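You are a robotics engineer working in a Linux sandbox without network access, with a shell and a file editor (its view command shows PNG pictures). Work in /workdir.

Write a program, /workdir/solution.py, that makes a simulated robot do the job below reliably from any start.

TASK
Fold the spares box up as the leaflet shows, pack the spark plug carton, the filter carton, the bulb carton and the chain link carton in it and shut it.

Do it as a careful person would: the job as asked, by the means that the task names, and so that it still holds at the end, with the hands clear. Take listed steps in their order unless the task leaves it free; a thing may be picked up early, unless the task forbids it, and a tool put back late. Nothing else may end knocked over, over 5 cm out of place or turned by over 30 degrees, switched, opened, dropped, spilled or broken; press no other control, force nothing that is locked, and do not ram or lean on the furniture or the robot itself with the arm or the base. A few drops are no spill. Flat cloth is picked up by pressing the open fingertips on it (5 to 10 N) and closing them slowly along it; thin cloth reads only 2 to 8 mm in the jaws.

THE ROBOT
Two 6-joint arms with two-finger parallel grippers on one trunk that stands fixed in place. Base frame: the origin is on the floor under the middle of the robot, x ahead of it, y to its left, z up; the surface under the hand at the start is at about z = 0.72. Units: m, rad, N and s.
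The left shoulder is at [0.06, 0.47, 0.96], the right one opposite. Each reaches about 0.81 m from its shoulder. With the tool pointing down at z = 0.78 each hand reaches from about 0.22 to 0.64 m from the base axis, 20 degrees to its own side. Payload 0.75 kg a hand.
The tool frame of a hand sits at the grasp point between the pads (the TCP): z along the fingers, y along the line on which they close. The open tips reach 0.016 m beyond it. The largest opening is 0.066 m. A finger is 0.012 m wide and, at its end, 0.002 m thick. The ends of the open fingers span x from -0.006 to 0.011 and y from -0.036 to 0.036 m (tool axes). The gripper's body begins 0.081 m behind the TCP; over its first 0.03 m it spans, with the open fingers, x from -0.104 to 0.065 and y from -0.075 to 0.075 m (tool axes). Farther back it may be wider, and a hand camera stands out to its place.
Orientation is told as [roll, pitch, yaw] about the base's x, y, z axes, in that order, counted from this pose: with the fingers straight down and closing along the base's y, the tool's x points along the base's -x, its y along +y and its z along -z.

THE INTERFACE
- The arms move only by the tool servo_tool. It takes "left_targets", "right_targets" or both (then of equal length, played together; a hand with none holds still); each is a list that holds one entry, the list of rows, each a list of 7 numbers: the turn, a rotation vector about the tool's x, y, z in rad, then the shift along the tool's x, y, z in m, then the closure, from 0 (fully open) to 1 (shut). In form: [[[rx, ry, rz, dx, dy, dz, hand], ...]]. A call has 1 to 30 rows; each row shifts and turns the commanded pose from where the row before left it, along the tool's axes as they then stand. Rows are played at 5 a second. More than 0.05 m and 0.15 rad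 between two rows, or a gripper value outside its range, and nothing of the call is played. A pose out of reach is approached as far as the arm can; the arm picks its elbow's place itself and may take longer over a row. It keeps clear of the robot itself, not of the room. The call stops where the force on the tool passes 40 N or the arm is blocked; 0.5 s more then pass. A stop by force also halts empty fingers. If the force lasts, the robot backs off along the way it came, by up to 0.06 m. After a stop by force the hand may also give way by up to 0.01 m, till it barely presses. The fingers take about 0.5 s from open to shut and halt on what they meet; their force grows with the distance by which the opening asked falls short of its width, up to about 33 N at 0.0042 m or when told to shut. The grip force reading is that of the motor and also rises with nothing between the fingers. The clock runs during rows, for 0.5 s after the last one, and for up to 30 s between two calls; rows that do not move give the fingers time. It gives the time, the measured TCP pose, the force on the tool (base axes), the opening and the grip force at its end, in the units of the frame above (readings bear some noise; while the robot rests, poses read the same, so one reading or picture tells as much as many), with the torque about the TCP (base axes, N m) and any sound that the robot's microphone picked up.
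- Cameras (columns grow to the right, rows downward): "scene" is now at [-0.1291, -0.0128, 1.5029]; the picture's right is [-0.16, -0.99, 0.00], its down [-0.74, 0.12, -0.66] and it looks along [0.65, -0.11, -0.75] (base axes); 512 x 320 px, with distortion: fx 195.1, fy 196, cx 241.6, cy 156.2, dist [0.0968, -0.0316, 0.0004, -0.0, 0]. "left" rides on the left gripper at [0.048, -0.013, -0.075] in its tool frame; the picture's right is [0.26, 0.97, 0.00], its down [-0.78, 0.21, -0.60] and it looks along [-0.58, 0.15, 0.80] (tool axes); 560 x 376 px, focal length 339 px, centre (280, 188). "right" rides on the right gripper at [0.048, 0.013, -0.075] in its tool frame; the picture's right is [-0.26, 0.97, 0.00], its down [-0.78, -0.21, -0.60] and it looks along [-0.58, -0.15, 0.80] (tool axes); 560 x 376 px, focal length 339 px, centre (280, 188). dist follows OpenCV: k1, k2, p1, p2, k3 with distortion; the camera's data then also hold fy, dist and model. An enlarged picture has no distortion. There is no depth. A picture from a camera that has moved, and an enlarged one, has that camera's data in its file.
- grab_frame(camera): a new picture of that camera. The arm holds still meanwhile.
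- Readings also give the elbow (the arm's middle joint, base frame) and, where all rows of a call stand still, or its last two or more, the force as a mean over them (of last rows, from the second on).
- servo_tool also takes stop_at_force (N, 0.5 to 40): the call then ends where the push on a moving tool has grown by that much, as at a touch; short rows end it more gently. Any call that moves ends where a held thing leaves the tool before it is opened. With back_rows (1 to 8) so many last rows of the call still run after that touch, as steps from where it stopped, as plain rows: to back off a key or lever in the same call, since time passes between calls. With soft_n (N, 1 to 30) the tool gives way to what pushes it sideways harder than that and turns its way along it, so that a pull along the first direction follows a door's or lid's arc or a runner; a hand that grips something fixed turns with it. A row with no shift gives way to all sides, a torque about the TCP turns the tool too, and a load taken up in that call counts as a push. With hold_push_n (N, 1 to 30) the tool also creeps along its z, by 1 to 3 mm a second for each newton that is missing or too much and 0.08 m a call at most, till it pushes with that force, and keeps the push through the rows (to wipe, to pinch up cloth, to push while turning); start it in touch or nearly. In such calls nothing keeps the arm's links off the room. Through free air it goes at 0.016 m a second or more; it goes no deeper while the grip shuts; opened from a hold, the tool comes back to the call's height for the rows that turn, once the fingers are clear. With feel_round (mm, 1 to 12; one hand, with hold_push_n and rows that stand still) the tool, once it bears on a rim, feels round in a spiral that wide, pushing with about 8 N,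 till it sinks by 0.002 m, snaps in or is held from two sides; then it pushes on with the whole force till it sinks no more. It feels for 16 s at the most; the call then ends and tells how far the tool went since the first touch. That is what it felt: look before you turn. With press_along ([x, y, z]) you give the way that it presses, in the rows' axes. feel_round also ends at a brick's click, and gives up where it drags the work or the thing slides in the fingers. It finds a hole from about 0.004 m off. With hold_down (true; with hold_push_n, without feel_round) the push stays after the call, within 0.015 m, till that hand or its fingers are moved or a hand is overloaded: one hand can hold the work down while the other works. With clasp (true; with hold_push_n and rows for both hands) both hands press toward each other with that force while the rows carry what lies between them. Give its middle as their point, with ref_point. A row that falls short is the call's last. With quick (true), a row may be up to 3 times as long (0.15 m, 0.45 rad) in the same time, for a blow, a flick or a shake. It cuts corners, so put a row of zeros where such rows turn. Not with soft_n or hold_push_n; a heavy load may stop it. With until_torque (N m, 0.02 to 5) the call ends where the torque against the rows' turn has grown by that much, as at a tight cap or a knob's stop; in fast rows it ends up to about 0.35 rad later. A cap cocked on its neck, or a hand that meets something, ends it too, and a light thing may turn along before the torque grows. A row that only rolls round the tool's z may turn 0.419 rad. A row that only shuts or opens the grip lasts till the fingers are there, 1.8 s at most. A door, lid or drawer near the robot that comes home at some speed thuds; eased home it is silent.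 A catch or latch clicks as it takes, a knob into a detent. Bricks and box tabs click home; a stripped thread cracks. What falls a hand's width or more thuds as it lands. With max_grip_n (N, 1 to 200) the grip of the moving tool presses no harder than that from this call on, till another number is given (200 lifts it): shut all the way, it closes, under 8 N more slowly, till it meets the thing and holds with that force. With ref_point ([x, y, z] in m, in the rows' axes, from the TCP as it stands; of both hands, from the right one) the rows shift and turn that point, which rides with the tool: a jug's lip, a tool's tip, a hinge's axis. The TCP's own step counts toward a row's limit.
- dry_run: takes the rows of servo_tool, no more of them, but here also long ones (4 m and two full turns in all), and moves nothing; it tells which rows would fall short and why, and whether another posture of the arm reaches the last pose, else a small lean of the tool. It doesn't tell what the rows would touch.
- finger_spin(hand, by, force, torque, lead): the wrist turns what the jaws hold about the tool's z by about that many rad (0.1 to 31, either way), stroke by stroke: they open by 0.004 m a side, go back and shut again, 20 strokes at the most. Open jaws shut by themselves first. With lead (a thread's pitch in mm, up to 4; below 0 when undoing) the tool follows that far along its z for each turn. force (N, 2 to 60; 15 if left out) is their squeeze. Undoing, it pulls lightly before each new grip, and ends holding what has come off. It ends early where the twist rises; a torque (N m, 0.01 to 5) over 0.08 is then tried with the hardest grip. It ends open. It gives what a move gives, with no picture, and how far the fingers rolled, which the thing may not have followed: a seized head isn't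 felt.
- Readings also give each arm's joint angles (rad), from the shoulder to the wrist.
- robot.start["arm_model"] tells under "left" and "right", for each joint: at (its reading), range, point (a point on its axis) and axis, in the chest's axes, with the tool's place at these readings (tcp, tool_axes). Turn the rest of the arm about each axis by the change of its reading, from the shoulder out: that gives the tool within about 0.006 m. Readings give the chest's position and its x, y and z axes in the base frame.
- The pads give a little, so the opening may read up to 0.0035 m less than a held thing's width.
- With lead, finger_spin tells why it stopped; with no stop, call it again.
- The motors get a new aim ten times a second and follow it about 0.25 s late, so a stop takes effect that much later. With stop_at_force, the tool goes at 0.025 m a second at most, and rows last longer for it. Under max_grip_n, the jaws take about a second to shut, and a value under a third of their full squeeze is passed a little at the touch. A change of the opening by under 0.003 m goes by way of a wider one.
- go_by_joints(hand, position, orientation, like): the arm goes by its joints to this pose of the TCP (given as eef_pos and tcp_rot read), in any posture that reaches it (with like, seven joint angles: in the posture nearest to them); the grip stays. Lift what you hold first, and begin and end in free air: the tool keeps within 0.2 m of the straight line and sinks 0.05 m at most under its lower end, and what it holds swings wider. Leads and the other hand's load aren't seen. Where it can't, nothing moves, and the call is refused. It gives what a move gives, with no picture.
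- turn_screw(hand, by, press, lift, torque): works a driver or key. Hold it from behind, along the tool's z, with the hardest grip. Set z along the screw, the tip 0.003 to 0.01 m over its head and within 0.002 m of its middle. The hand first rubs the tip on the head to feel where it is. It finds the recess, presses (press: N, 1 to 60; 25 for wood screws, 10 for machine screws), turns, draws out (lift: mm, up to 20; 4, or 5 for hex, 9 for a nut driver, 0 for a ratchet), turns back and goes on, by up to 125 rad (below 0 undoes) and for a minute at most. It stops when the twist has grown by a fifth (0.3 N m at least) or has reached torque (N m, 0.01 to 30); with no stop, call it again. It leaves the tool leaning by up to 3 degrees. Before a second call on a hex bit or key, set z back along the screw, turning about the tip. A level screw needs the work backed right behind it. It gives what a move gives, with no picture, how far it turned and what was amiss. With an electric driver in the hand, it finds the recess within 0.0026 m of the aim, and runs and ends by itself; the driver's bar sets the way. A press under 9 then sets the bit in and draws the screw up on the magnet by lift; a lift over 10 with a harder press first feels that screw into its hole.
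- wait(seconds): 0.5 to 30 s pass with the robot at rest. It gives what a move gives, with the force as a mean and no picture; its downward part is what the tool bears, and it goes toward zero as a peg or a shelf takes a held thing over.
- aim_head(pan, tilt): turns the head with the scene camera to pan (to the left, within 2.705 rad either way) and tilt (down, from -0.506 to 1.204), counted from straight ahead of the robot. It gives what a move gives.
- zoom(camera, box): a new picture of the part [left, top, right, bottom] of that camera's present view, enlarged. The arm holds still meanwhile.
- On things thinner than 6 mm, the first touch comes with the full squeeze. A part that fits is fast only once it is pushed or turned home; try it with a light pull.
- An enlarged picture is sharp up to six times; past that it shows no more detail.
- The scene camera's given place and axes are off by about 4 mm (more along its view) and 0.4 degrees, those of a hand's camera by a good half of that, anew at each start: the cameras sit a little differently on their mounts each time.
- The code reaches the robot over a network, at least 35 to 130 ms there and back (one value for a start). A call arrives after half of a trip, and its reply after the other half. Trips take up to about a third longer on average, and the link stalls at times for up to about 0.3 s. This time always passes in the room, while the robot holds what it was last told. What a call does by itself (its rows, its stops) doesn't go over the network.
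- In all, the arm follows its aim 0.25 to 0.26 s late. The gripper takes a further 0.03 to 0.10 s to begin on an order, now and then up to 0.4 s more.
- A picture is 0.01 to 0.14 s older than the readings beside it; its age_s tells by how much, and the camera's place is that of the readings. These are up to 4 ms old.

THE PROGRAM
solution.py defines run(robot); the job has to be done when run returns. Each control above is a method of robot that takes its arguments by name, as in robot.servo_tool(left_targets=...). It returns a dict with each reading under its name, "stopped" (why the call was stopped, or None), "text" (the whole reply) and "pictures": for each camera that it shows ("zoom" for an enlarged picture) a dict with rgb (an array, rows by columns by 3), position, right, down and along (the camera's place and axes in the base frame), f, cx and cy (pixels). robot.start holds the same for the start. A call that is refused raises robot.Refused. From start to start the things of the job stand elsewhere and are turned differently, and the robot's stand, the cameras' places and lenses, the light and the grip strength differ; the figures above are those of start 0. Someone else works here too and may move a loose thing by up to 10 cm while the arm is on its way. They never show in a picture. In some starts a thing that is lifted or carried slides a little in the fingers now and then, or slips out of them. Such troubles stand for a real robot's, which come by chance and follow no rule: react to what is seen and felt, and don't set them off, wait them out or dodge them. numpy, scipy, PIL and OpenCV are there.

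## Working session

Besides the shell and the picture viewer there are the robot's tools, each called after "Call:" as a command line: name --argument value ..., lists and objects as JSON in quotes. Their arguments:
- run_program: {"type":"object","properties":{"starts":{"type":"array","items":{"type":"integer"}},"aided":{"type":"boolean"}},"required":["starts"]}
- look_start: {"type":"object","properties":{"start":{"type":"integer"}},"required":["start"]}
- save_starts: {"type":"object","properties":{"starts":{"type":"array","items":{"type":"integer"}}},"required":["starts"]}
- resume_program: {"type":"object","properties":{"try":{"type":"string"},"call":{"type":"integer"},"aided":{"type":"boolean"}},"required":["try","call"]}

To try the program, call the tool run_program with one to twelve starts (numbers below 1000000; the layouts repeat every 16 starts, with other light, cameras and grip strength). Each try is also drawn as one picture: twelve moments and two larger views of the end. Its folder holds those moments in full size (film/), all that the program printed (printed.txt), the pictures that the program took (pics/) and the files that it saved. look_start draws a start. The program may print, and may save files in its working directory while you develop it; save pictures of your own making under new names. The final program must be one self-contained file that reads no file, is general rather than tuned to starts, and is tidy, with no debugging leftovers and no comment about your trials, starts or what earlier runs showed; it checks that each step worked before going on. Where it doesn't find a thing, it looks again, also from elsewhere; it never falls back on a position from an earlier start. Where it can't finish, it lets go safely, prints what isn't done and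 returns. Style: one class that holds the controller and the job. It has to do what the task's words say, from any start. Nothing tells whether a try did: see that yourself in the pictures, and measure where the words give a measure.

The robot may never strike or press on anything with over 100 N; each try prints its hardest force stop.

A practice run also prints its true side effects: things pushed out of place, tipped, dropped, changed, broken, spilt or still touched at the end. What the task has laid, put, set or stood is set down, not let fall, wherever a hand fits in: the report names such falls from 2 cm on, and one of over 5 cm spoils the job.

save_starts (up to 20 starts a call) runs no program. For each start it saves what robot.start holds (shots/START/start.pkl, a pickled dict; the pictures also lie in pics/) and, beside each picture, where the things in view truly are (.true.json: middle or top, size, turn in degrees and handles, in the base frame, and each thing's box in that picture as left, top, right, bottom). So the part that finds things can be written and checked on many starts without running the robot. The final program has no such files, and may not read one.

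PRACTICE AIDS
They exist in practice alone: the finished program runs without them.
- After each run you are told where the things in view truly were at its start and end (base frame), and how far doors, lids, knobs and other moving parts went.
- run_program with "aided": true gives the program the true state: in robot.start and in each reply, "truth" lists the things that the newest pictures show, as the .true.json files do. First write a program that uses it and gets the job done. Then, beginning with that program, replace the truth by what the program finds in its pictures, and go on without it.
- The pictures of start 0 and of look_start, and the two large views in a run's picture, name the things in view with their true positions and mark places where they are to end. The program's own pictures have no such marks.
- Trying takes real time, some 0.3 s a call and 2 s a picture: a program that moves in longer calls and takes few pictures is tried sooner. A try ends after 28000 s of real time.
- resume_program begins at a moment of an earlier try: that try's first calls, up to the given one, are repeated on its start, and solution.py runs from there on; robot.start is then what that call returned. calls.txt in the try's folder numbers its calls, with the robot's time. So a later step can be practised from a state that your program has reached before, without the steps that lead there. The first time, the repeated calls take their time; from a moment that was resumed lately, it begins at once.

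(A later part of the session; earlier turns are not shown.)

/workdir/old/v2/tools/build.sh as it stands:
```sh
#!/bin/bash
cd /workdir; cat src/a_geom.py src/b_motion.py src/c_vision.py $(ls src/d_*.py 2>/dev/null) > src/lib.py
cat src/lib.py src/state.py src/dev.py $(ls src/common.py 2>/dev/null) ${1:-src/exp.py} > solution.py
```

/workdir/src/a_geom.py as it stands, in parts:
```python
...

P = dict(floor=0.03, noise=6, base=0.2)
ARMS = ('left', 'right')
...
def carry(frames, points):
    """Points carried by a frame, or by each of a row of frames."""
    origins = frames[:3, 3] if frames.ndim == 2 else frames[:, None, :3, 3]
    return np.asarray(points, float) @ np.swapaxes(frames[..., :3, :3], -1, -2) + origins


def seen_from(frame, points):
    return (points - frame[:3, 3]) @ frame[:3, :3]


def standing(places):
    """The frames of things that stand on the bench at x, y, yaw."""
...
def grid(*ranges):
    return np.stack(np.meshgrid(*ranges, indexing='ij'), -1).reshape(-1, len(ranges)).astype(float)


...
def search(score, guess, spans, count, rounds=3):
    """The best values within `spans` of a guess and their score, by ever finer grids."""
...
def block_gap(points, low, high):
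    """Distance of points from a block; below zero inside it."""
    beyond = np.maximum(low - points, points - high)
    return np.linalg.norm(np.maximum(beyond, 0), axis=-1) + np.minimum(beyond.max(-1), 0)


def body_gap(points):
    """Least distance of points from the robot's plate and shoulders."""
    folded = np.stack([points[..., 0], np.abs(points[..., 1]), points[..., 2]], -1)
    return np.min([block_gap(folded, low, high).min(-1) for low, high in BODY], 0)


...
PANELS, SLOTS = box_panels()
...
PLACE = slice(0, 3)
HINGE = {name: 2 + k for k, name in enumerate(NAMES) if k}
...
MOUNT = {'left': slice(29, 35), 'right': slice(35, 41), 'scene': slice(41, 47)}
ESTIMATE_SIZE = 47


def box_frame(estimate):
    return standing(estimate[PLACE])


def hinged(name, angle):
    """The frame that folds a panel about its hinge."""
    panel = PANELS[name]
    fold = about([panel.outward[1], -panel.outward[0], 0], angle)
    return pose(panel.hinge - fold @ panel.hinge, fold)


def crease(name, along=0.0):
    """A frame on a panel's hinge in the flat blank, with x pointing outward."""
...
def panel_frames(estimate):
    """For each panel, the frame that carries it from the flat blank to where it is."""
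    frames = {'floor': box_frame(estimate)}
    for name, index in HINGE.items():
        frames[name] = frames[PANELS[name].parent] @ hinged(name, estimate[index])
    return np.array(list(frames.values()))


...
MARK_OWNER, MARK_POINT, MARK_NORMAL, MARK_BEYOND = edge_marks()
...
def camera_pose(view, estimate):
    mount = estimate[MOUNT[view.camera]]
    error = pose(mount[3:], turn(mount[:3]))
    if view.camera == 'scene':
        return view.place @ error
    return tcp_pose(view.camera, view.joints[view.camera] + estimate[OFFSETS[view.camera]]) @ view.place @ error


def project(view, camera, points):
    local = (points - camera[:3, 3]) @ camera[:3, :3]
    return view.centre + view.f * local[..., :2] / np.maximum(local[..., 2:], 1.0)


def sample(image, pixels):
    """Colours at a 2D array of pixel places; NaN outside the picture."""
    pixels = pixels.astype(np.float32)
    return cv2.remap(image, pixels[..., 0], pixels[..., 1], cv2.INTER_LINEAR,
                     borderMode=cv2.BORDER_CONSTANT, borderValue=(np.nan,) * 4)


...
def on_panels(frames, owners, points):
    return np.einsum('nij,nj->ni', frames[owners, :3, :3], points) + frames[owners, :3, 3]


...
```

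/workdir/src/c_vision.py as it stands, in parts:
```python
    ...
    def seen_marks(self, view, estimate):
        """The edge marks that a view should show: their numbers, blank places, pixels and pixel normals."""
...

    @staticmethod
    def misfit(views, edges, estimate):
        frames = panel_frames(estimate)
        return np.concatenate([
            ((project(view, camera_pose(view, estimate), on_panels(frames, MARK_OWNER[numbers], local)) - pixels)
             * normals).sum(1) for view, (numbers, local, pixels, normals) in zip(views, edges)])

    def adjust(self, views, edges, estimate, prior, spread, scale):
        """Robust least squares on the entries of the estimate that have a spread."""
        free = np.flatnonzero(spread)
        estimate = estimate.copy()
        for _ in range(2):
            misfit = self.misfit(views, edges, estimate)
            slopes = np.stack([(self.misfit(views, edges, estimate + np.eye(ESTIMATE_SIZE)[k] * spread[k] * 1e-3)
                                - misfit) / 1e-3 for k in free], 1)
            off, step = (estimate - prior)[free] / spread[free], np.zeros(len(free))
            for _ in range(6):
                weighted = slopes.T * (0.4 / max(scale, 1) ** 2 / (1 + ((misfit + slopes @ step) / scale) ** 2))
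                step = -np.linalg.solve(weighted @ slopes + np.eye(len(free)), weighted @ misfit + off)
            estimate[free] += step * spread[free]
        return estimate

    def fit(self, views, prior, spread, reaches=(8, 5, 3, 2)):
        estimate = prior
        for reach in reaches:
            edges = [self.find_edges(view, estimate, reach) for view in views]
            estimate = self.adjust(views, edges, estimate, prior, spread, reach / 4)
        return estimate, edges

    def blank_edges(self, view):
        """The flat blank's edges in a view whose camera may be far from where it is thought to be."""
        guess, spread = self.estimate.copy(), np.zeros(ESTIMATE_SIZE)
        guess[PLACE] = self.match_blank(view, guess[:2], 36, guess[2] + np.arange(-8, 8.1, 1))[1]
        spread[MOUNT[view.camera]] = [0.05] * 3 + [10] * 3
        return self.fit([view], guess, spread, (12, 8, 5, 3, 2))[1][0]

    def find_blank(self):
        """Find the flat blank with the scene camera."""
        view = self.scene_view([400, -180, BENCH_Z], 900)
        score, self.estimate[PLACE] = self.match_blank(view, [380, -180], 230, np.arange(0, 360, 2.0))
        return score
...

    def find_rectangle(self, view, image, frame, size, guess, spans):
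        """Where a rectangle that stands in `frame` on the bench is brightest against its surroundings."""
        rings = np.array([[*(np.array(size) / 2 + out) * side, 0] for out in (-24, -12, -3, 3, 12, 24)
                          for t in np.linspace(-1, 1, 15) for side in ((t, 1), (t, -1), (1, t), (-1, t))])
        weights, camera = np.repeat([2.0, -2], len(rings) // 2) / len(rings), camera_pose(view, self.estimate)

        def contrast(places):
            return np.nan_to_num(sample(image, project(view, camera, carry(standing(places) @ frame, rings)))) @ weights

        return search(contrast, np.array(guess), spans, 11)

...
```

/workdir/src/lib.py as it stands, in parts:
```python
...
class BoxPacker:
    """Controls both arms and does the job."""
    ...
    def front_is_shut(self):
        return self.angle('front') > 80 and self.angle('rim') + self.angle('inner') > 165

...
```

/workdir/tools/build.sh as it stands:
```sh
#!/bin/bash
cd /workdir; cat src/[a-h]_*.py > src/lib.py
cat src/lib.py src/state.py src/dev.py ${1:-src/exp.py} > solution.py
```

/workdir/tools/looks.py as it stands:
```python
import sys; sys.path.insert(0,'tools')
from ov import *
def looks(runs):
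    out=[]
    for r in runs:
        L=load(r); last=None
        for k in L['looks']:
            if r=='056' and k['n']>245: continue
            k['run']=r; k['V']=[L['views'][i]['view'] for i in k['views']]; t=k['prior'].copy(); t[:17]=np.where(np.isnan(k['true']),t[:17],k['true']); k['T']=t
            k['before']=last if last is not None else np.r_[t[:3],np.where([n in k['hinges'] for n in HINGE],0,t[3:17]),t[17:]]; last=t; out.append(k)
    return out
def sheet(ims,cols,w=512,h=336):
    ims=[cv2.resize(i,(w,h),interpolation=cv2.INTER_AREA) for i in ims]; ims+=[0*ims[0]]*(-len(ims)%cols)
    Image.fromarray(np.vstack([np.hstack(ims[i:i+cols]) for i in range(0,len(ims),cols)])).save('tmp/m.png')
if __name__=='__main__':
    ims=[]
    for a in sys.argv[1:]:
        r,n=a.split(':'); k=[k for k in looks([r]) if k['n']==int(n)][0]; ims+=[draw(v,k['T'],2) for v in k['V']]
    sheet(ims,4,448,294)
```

View /workdir/tmp/m.png

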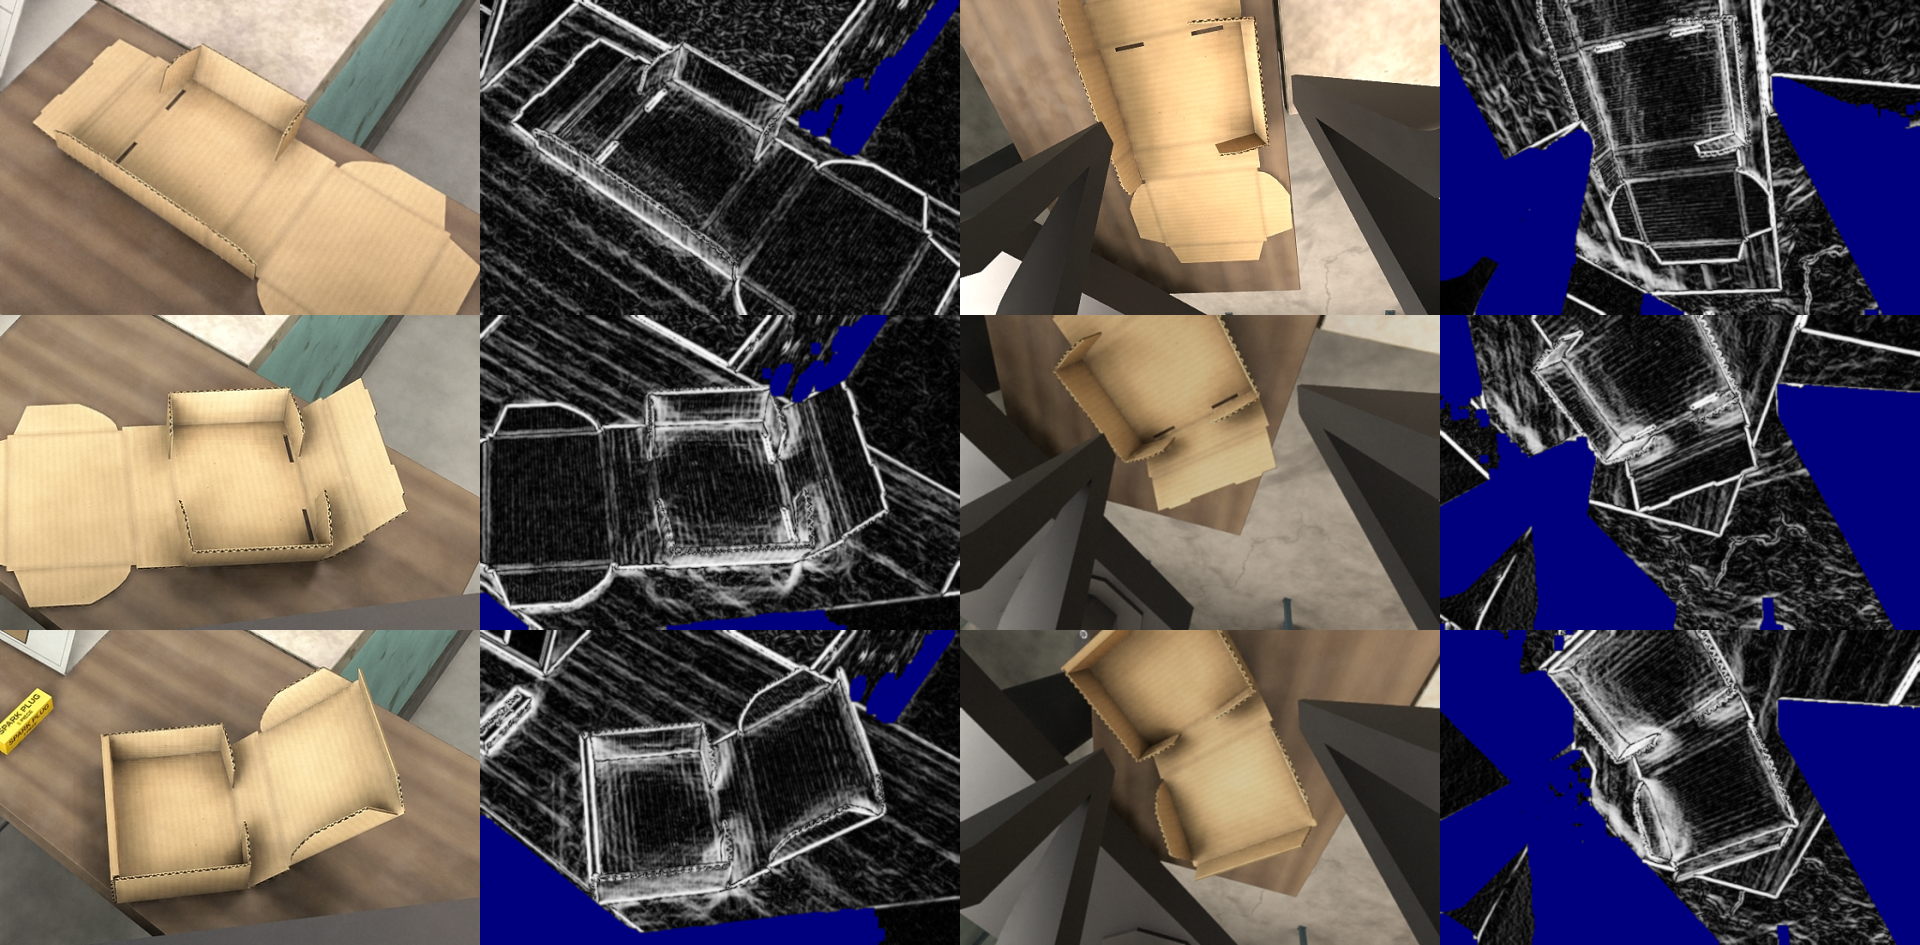

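```bash
cd /workdir && python - <<'E'
p='src/c_vision.py'; s=open(p).read()
a=s.index("    @staticmethod\n    def edge_field"); b=s.index("    def find_rectangle(")
new='''    @staticmethod
    def edge_field(view):
        """For each pixel: cos and sin of twice its edge's angle, and its contrast; all zero on the robot."""
        rgb = cv2.GaussianBlur(view.rgb, (0, 0), P['pre'])
        gy, gx = np.gradient(np.log(rgb + 30), axis=(0, 1))
        energy = (gx * gx + gy * gy).sum(2)
        total = energy + max(P['floor'] ** 2, P['noise'] * np.median(energy))
        robot = (rgb[..., 0] < 0.42 * np.percentile(rgb[..., 0], 90)) & (rgb[..., 0] < 1.25 * rgb[..., 2] + 4)
        clear = 1 - cv2.dilate(cv2.erode(robot.astype(np.float32), np.ones((4, 4))), np.ones((10, 10)))
        field = np.dstack([(gx * gx - gy * gy).sum(2), (2 * gx * gy).sum(2), P['iso'] * energy - P['base'] * total])
        return (field * (clear / total)[..., None]).astype(np.float32)

    def agreement(self, view, field, estimate, step=1):
        """A function that tells how well the box, folded as estimated, fits a view at each of some places."""
        numbers = self.seen_marks(view, estimate)[0][::step]
        frame, camera = box_frame(estimate), camera_pose(view, estimate)
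        points, ends = (on_panels(panel_frames(estimate), MARK_OWNER[numbers],
                                  MARK_POINT[numbers] + np.cross(MARK_NORMAL[numbers], [0, 0, k])) for k in (0, 1))
        x, y = (project(view, camera, ends) - project(view, camera, points)).T * seen_from(camera, points)[:, 2] / view.f
        length = np.hypot(x, y) + 1e-6
        weights = np.stack([y * y - x * x, -2 * x * y, length ** 2], 1) / (length * (1 + (MARK_BEYOND[numbers] >= 0)))[:, None]

        def at(places):
            if not len(points):
                return np.zeros(len(places))
            pixels = project(view, camera, carry(standing(places), seen_from(frame, points)))
            return step * (np.nan_to_num(sample(field, pixels)) * weights).sum((1, 2))

        return at

    def measure(self, views, hinges, before=None):
        """Find the box's place and folds, given what they were before the last step and what they should be now."""
        fields = [[cv2.GaussianBlur(field, (0, 0), blur) for blur in (P['coarse'], P['fine'])] for field in map(self.edge_field, views)]

        def locate(k, folds, place, spans, count):
            at = np.r_[place, folds]
            place, _ = search(self.agreement(views[k], fields[k][0], at, 3), place, spans, count, 1)
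            return search(self.agreement(views[k], fields[k][1], np.r_[place, folds]), place, [5, 5, 3], 4, 2)

        def score(folds):
            return sum(self.agreement(view, field[1], np.r_[place, folds])(place[None])[0]
                       for view, field, place in zip(views, fields, places)) - P['pull'] * np.minimum(np.abs(folds - guesses).min(0), 30).sum()

        guesses = np.array([self.estimate[3:], before[3:]])
        found = [(*locate(0, folds, self.estimate[PLACE], [36, 36, 18], 9), folds) for folds in guesses]
        place, _, folds = max(found, key=lambda entry: entry[1])
        places = [place] + [locate(k, folds, place, [16, 16, 6], 4)[0] for k in range(1, len(views))]
        for sweep in range(P['sweeps']):
            for name, index in HINGE.items():
                children = [HINGE[child] for child in HINGE if PANELS[child].parent == name and isinstance(child, str)]
                steps = np.arange(-4, 125, 4.0) - folds[index - 3] if name in hinges and sweep < 2 else np.arange(-15, 16, 3.0) if sweep == 0 else np.arange(-4.5, 5, 1.5)
                for other in [None] + children:
                    way = np.eye(ESTIMATE_SIZE)[index] - (0 if other is None else np.eye(ESTIMATE_SIZE)[other])
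                    trials = [folds] + [folds + step * way[3:] for step in steps]
                    folds = max([t for t in trials if t[:14].min() > -5], key=score)
            places = [locate(k, folds, places[k], [6, 6, 3], 2)[0] for k in range(len(views))]
        self.places = places
        self.estimate = np.r_[0.3 * places[0] + 0.7 * places[-1], folds]

'''
s=s[:a]+new+s[b:]; open(p,'w').write(s)
p='src/a_geom.py'; s=open(p).read()
s=s.replace("P = dict(floor=0.03, noise=6, base=0.2)","P = dict(floor=0.05, noise=8, base=0.3, iso=1.0, pre=0.7, coarse=2.5, fine=1.0, pull=0.05, sweeps=3)",1); open(p,'w').write(s)
E
tools/build.sh; cat > tools/t_meas.py <<'E'
import os; os.environ['OMP_NUM_THREADS']=os.environ['OPENBLAS_NUM_THREADS']='1'
import sys; sys.path.insert(0,'tools')
from looks import *
import lib, multiprocessing as mp
cv2.setNumThreads(1)
def short(n): return n[:3] if isinstance(n,str) else ''.join(w[0] for w in n[0].split())+'+-'[n[1]<0]
runs=sys.argv[1].split(',') if sys.argv[1]!='all' else ['051_start15','051_start4','052','053','054','055','056','057','058']
K=[k for k in looks(runs) if not(k['run'].startswith('051') and k['n']>235)]
for a in sys.argv[2:]:
    if '=' in a: lib.P[a.split('=')[0]]=eval(a.split('=')[1])
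def f(i):
    k=K[i]; x=BoxPacker.__new__(BoxPacker); x.estimate=k['prior'].copy(); t=time.time(); x.measure(k['V'],k['hinges'],k['before']); return x.estimate,x.places,time.time()-t
R=mp.Pool(2).map(f,range(len(K))); E=[]
for k,(e,pl,t) in zip(K,R):
    d=(e-k['T'])[:17]; E.append(d)
    bad=' '.join('%s %.0f>%.0f'%(short(n),k['T'][i],e[i]) for n,i in HINGE.items() if abs(d[i])>6)
    if 'v' in sys.argv or ((bad or abs(d[:3]).max()>5) and 'q' not in sys.argv): print(k['run'][:3],k['n'],k['tag'][:14],pl[0]-k['T'][:3],pl[1]-k['T'][:3],bad)
E=np.array(E); print('cpu %.1f'%np.mean([r[2] for r in R]),'bad',(abs(E[:,3:])>6).sum(),'of',len(E),'med',np.median(abs(E),0),'\np90',np.percentile(abs(E),90,0),[short(n) for n in HINGE])
pickle.dump([(k['run'],k['n'],r) for k,r in zip(K,R)],open('tmp/meas.pkl','wb'))
E
time python tools/t_meas.py all
```

```text
051 143 move [1.4 1.2 0.5] [0.2 1.2 0.8] be- 86>98
051 166 fold the inner [ 1.1  2.2 -0. ] [0.7 2.2 0. ] fro 51>61 rim 32>15
051 177 fold the inner [0.2 1.  0. ] [-1.   1.4  0.2] fro 44>53 rim 46>34
051 208 fold the inner [ 0.7 -0.4  0.5] [0.8 0.8 0.8] rim 52>62 inn 6>-4
051 219 fold the inner [ 1.2  1.  -0.2] [1.2 1.8 0.2] rim 53>62 inn 6>-3
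051 124 fold in an ear [0.  1.8 0. ] [-0.4  1.3  0. ] fe+ 88>77
051 165 fold the inner [1.3 0.  0.5] [ -0.3 -20.8   0.7] fro 50>81 rim 48>14 inn 3>-4 tuc 0>8 fe+ 89>114 be+ 84>76 be- 83>93
051 176 fold the inner [1.7 0.7 0.2] [0.4 0.4 0.2] be- 83>76
051 185 move [1.4 1.2 0. ] [-0.3  0.3  0.2] rim 52>42 inn 2>10
051 198 fold the inner [ 1.7 -0.6  0.3] [ 1.7 -2.8  0.8] fro 31>39 inn 2>-4
051 209 fold the inner [ -1.7 -24.3   0.5] [ 0.  -2.6  0.8] rim 54>92 inn 2>92
051 220 raise the fron [-0.1  0.7  0.5] [-1.8  0.2  1.3] rim 51>44 inn 2>8 fe- 84>92
051 230 move [0.4 1.9 0.2] [1.7 1.5 0.5] fe- 84>93
052 177 fold the inner [1.1 1.1 0.2] [ 1.5 -0.2  0.2] inn 100>108
053 173 fold the inner [1.3 1.  0.2] [ 1.9 -0.4  0.5] fro 48>66 rim 50>40 inn 30>9 be+ 84>76
054 175 fold the inner [ 2.4  0.2 -0.2] [ 3.2 -0.2 -0.2] inn 99>106
055 195 move [0.6 2.5 0.5] [1.7 0.4 0. ] rim 80>89 fe+ 90>79 fe- 90>76
055 203 fold up a wing [0.1 1.9 0.2] [-1.6  1.5  0.5] rim 80>91 fe+ 90>78
055 212 fold up a wing [-0.1  2.2  0.8] [-0.1  2.2  0.8] rim 80>91 fe+ 90>76
055 220 fold up a wing [1.  1.6 0. ] [ 2.1  0.7 -0.5] rim 80>89 fe+ 90>79 fe- 90>78
056 203 fold up a wing [ 0.2  1.6 -0.2] [ 1.  -0.3 -0.2] inn 99>106 fe+ 90>76 fe- 90>78
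056 211 fold up a wing [0.2 1.6 0.2] [1.1 0.5 0.8] rim 80>70 inn 99>117
056 219 move [ 0.7 -0.   0.8] [0.2 0.8 1. ] rim 80>91 fe+ 90>76 fe- 90>100
056 227 fold up the tu [0.2 1.5 0.8] [ 0.6 -0.1  0.8] inn 99>108 fe+ 90>76 fe- 90>100
056 237 raise the back [ 0.4 -1.2 -1. ] [ 0.3 -0.4  0.2] fro 90>79 rim 80>88 fe- 90>112
056 241 raise the back [0. 0. 0.] [-1.7 -0.8  0.2] fro 90>80 fe+ 90>106 fe- 90>111
057 241 raise the back [0. 0. 0.] [-2.1 -1.2  0.2] fro 90>80 fe+ 90>103 fe- 90>81
057 263 spark plug [ 0.4  0.5 -0.2] [ 0.8 -1.6 -0.3] fro 90>82
057 285 filter [ 0.1 -0.2  0.5] [ 0.1 -2.3  0.5] fro 90>80
057 303 bulb [0.  0.  0.5] [ 0.9 -1.3  0.5] fro 90>80
057 325 bulb [ 0.4 -0.4  0.5] [ 0.4 -1.3  0.5] fro 90>80
057 348 chain link [0.2 0.6 0.8] [0.2 0.1 0.8] fro 90>80
057 377 shut the lid [ 13.1 -24.5 -11.7] [ 9.8 -2.1 -7.5] fro 90>56 rim 80>94 bac 73>96 lid 28>76 tuc 69>60 fe+ 90>81 s- 89>96 be- 88>77 w- 74>83
058 208 fold up a wing [0.2 2.4 0.5] [1.  0.5 0.5] inn 99>106 fe+ 90>78
058 221 fold up a wing [0.8 2.4 0.7] [1.2 0.9 0.7] rim 80>91 fe- 90>78
058 229 move [-0.2 -0.5  0.5] [-0.6 -1.9  0.8] fro 90>80
058 237 fold up the tu [ 0.1  0.2 -0. ] [ 0.1 -2.2 -0. ] inn 99>111 fe+ 90>67 fe- 90>100
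058 247 raise the back [0.2 0.2 0.5] [-1.4  0.7  1.5] fro 90>80 fe- 90>81
058 274 shut the lid [-0.1 -0.1  0.2] [ 0.6 -1.   0.2] fro 90>98 rim 80>62 inn 99>75 tuc 86>44 w+ 93>78
cpu 4.5 bad 93 of 67 med [0.8 0.9 0.4 0.5 3.  4.5 0.1 0.2 1.5 1.5 1.5 1.5 1.5 1.5 1.5 1.5 1.5] 
p90 [ 1.8  2.1  0.8  9.  10.5  8.8  1.5  3.   4.5  3.  13.5  4.2  3.   3.1 10.5  4.5  3.3] ['fro', 'rim', 'inn', 'bac', 'lid', 'tuc', 's+', 'fe+', 'be+', 'w+', 's-', 'fe-', 'be-', 'w-']
real	2m37.326s
user	4m58.954s
sys	0m1.189s
```

```bash
cd /workdir && python - <<'E'
p='src/c_vision.py'; s=open(p).read()
a=s.index("    def measure("); b=s.index("    def find_rectangle(")
new='''    def measure(self, views, expected, doubtful):
        """Find the box's place and folds, given what the last step should have made of them. Doubtful folds may be anywhere."""
        fields = [[cv2.GaussianBlur(field, (0, 0), blur) for blur in (P['fine'], P['coarse'])] for field in map(self.edge_field, views)]
        guesses = np.array([expected, self.estimate])

        def scorer(estimate, coarse=0):
            fits = [self.agreement(view, field[coarse], estimate, 1 + 2 * coarse) for view, field in zip(views, fields)]
            surprise = P['pull'] * np.minimum(np.abs(estimate - guesses).min(0), 30)[3:].sum()
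            return lambda places: sum(fit(places) for fit in fits) - surprise

        def score(estimate):
            return scorer(estimate)(estimate[None, PLACE])[0]

        def moved(estimate, count=0):
            if count:
                estimate = np.r_[search(scorer(estimate, 1), estimate[PLACE], np.array([4, 4, 2]) * count, count, 1)[0], estimate[3:]]
            return np.r_[search(scorer(estimate), estimate[PLACE], [5, 5, 3], 4, 2)[0], estimate[3:]]

        def refolded(estimate, group, steps):
            ways = np.array([FOLDS[name] for name in group])
            trials = estimate + grid(*[steps] * len(group)) @ ways
            angles = trials[:, ways.any(0)]
            return max([estimate, *trials[((angles > -3) & (angles < 115)).all(1)]], key=score)

        best = max((moved(guess, 9) for guess in np.unique(guesses, axis=0)), key=score)
        groups = [group for group in FOLD_GROUPS if doubtful and 'front' in doubtful or not (self.front_is_shut() and group[0] in SHUT_FRONT)]
        for group in groups:
            if set(group) & set(doubtful):
                best = moved(refolded(best, group, np.arange(-180, 180, 2.0 + 2 * len(group))))
        for steps in (np.arange(-15, 16, 3), np.arange(-3, 3.1, 1)):
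            for group in groups:
                best = refolded(best, group, steps)
            best = moved(best)
        self.estimate = best
        if self.front_is_shut():
            self.estimate = folded(best, SHUT_FRONT)
        self.places=[best[:3]]*2; self.q=score(best)

'''
s=s[:a]+new+s[b:]; open(p,'w').write(s)
p='src/a_geom.py'; s=open(p).read()
s=s.replace('''ESTIMATE_SIZE = 47

''','''ESTIMATE_SIZE = 47

# The folds that are measured, and which of them are sought together. The narrow rim goes with the inner wall.
FOLDS = {name: np.eye(ESTIMATE_SIZE)[index] for name, index in HINGE.items()}
FOLDS['inner'] = (FOLDS.pop('rim') + FOLDS['inner']) / 2
FOLD_GROUPS = [('front', 'inner'), ('back', 'lid')] + [(name,) for name in list(FOLDS)[4:]]
SHUT_FRONT = {'front': 90, 'rim': 80, 'inner': 100, **{(name, s): 89 for name in ('side', 'front ear') for s in (1, -1)}}


def folded(estimate, angles):
    result = estimate.copy()
    result[[HINGE[name] for name in angles]] = list(angles.values())
    return result

''',1).replace('''    folded = np.stack([points[..., 0], np.abs(points[..., 1]), points[..., 2]], -1)
    return np.min([block_gap(folded,''','''    mirrored = np.stack([points[..., 0], np.abs(points[..., 1]), points[..., 2]], -1)
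    return np.min([block_gap(mirrored,'''); open(p,'w').write(s)
p='tools/t_meas.py'; s=open(p).read()
s=s.replace("x.estimate=k['prior'].copy(); t=time.time(); x.measure(k['V'],k['hinges'],k['before']); return x.estimate,x.places,","x.estimate=k['before'].copy(); t=time.time(); x.measure(k['V'],k['prior'],k['hinges']); return x.estimate,x.q,").replace("pl[0]-k['T'][:3],pl[1]-k['T'][:3]","d[:3],'q%.0f'%pl").replace("E.append(d)","d[5]+=d[4]; d[4]=0; E.append(d)").replace("k['T'][i],e[i])","k['T'][i],k['T'][i]+d[i])")
open(p,'w').write(s)
p='tools/looks.py'; s=open(p).read()
s=s.replace("np.where([n in k['hinges'] for n in HINGE],0,t[3:17])","np.where([n in k['hinges'] and n[0] not in('side','front ear') for n in HINGE],0,t[3:17])")
open(p,'w').write(s)
E
tools/build.sh; time python tools/t_meas.py all
```

```text
051 105 fold in an ear [0.3 1.8 0. ] q698 w+ 0>8
051 143 move [1.  0.8 0.5] q750 be- 86>97
051 154 raise the fron [0.6 1.  0.2] q755 tuc 0>9
051 98 fold up a side [0.8 1.3 0.2] q723 tuc 0>7
051 124 fold in an ear [0.  1.3 0. ] q780 fe+ 88>77
051 152 raise the fron [2.8 0.8 0.2] q713 tuc 0>11
051 165 fold the inner [ -0.8 -20.4   0.7] q466 fro 50>114 inn 3>110 fe+ 89>71 be+ 84>67 be- 83>66
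051 176 fold the inner [0.8 0.5 0.2] q801 be- 83>76
051 198 fold the inner [ 1.7 -0.8  0.5] q688 fro 31>38 inn 2>-6
051 209 fold the inner [ -4.4 -51.4   1. ] q328 fro 21>37 inn 2>38 fe+ 88>74
051 220 raise the fron [0.3 0.7 0.8] q686 fe- 84>92
051 230 move [1.7 1.5 0.2] q831 fe- 84>92
053 173 fold the inner [0.8 0.4 0.2] q738 be+ 84>92
056 237 raise the back [0.4 0.4 0. ] q778 w- 80>88
057 377 shut the lid [ -0.1 -34.   -1.3] q191 bac 73>114 lid 28>45 tuc 69>57 be+ 88>98 be- 88>101
058 274 shut the lid [ 0.8 -0.6  0. ] q623 tuc 86>37 w+ 93>78
cpu 3.9 bad 28 of 67 med [0.6 0.8 0.2 0.5 0.  1.  1.  1.  1.  0.3 0.6 1.6 1.  1.  0.6 1.  2. ] 
p90 [1.7 1.8 0.8 2.9 0.  4.  1.7 2.  4.  2.7 2.5 4.  3.  2.7 1.8 3.4 3. ] ['fro', 'rim', 'inn', 'bac', 'lid', 'tuc', 's+', 'fe+', 'be+', 'w+', 's-', 'fe-', 'be-', 'w-']
real	2m16.490s
user	4m22.828s
sys	0m1.034s
```

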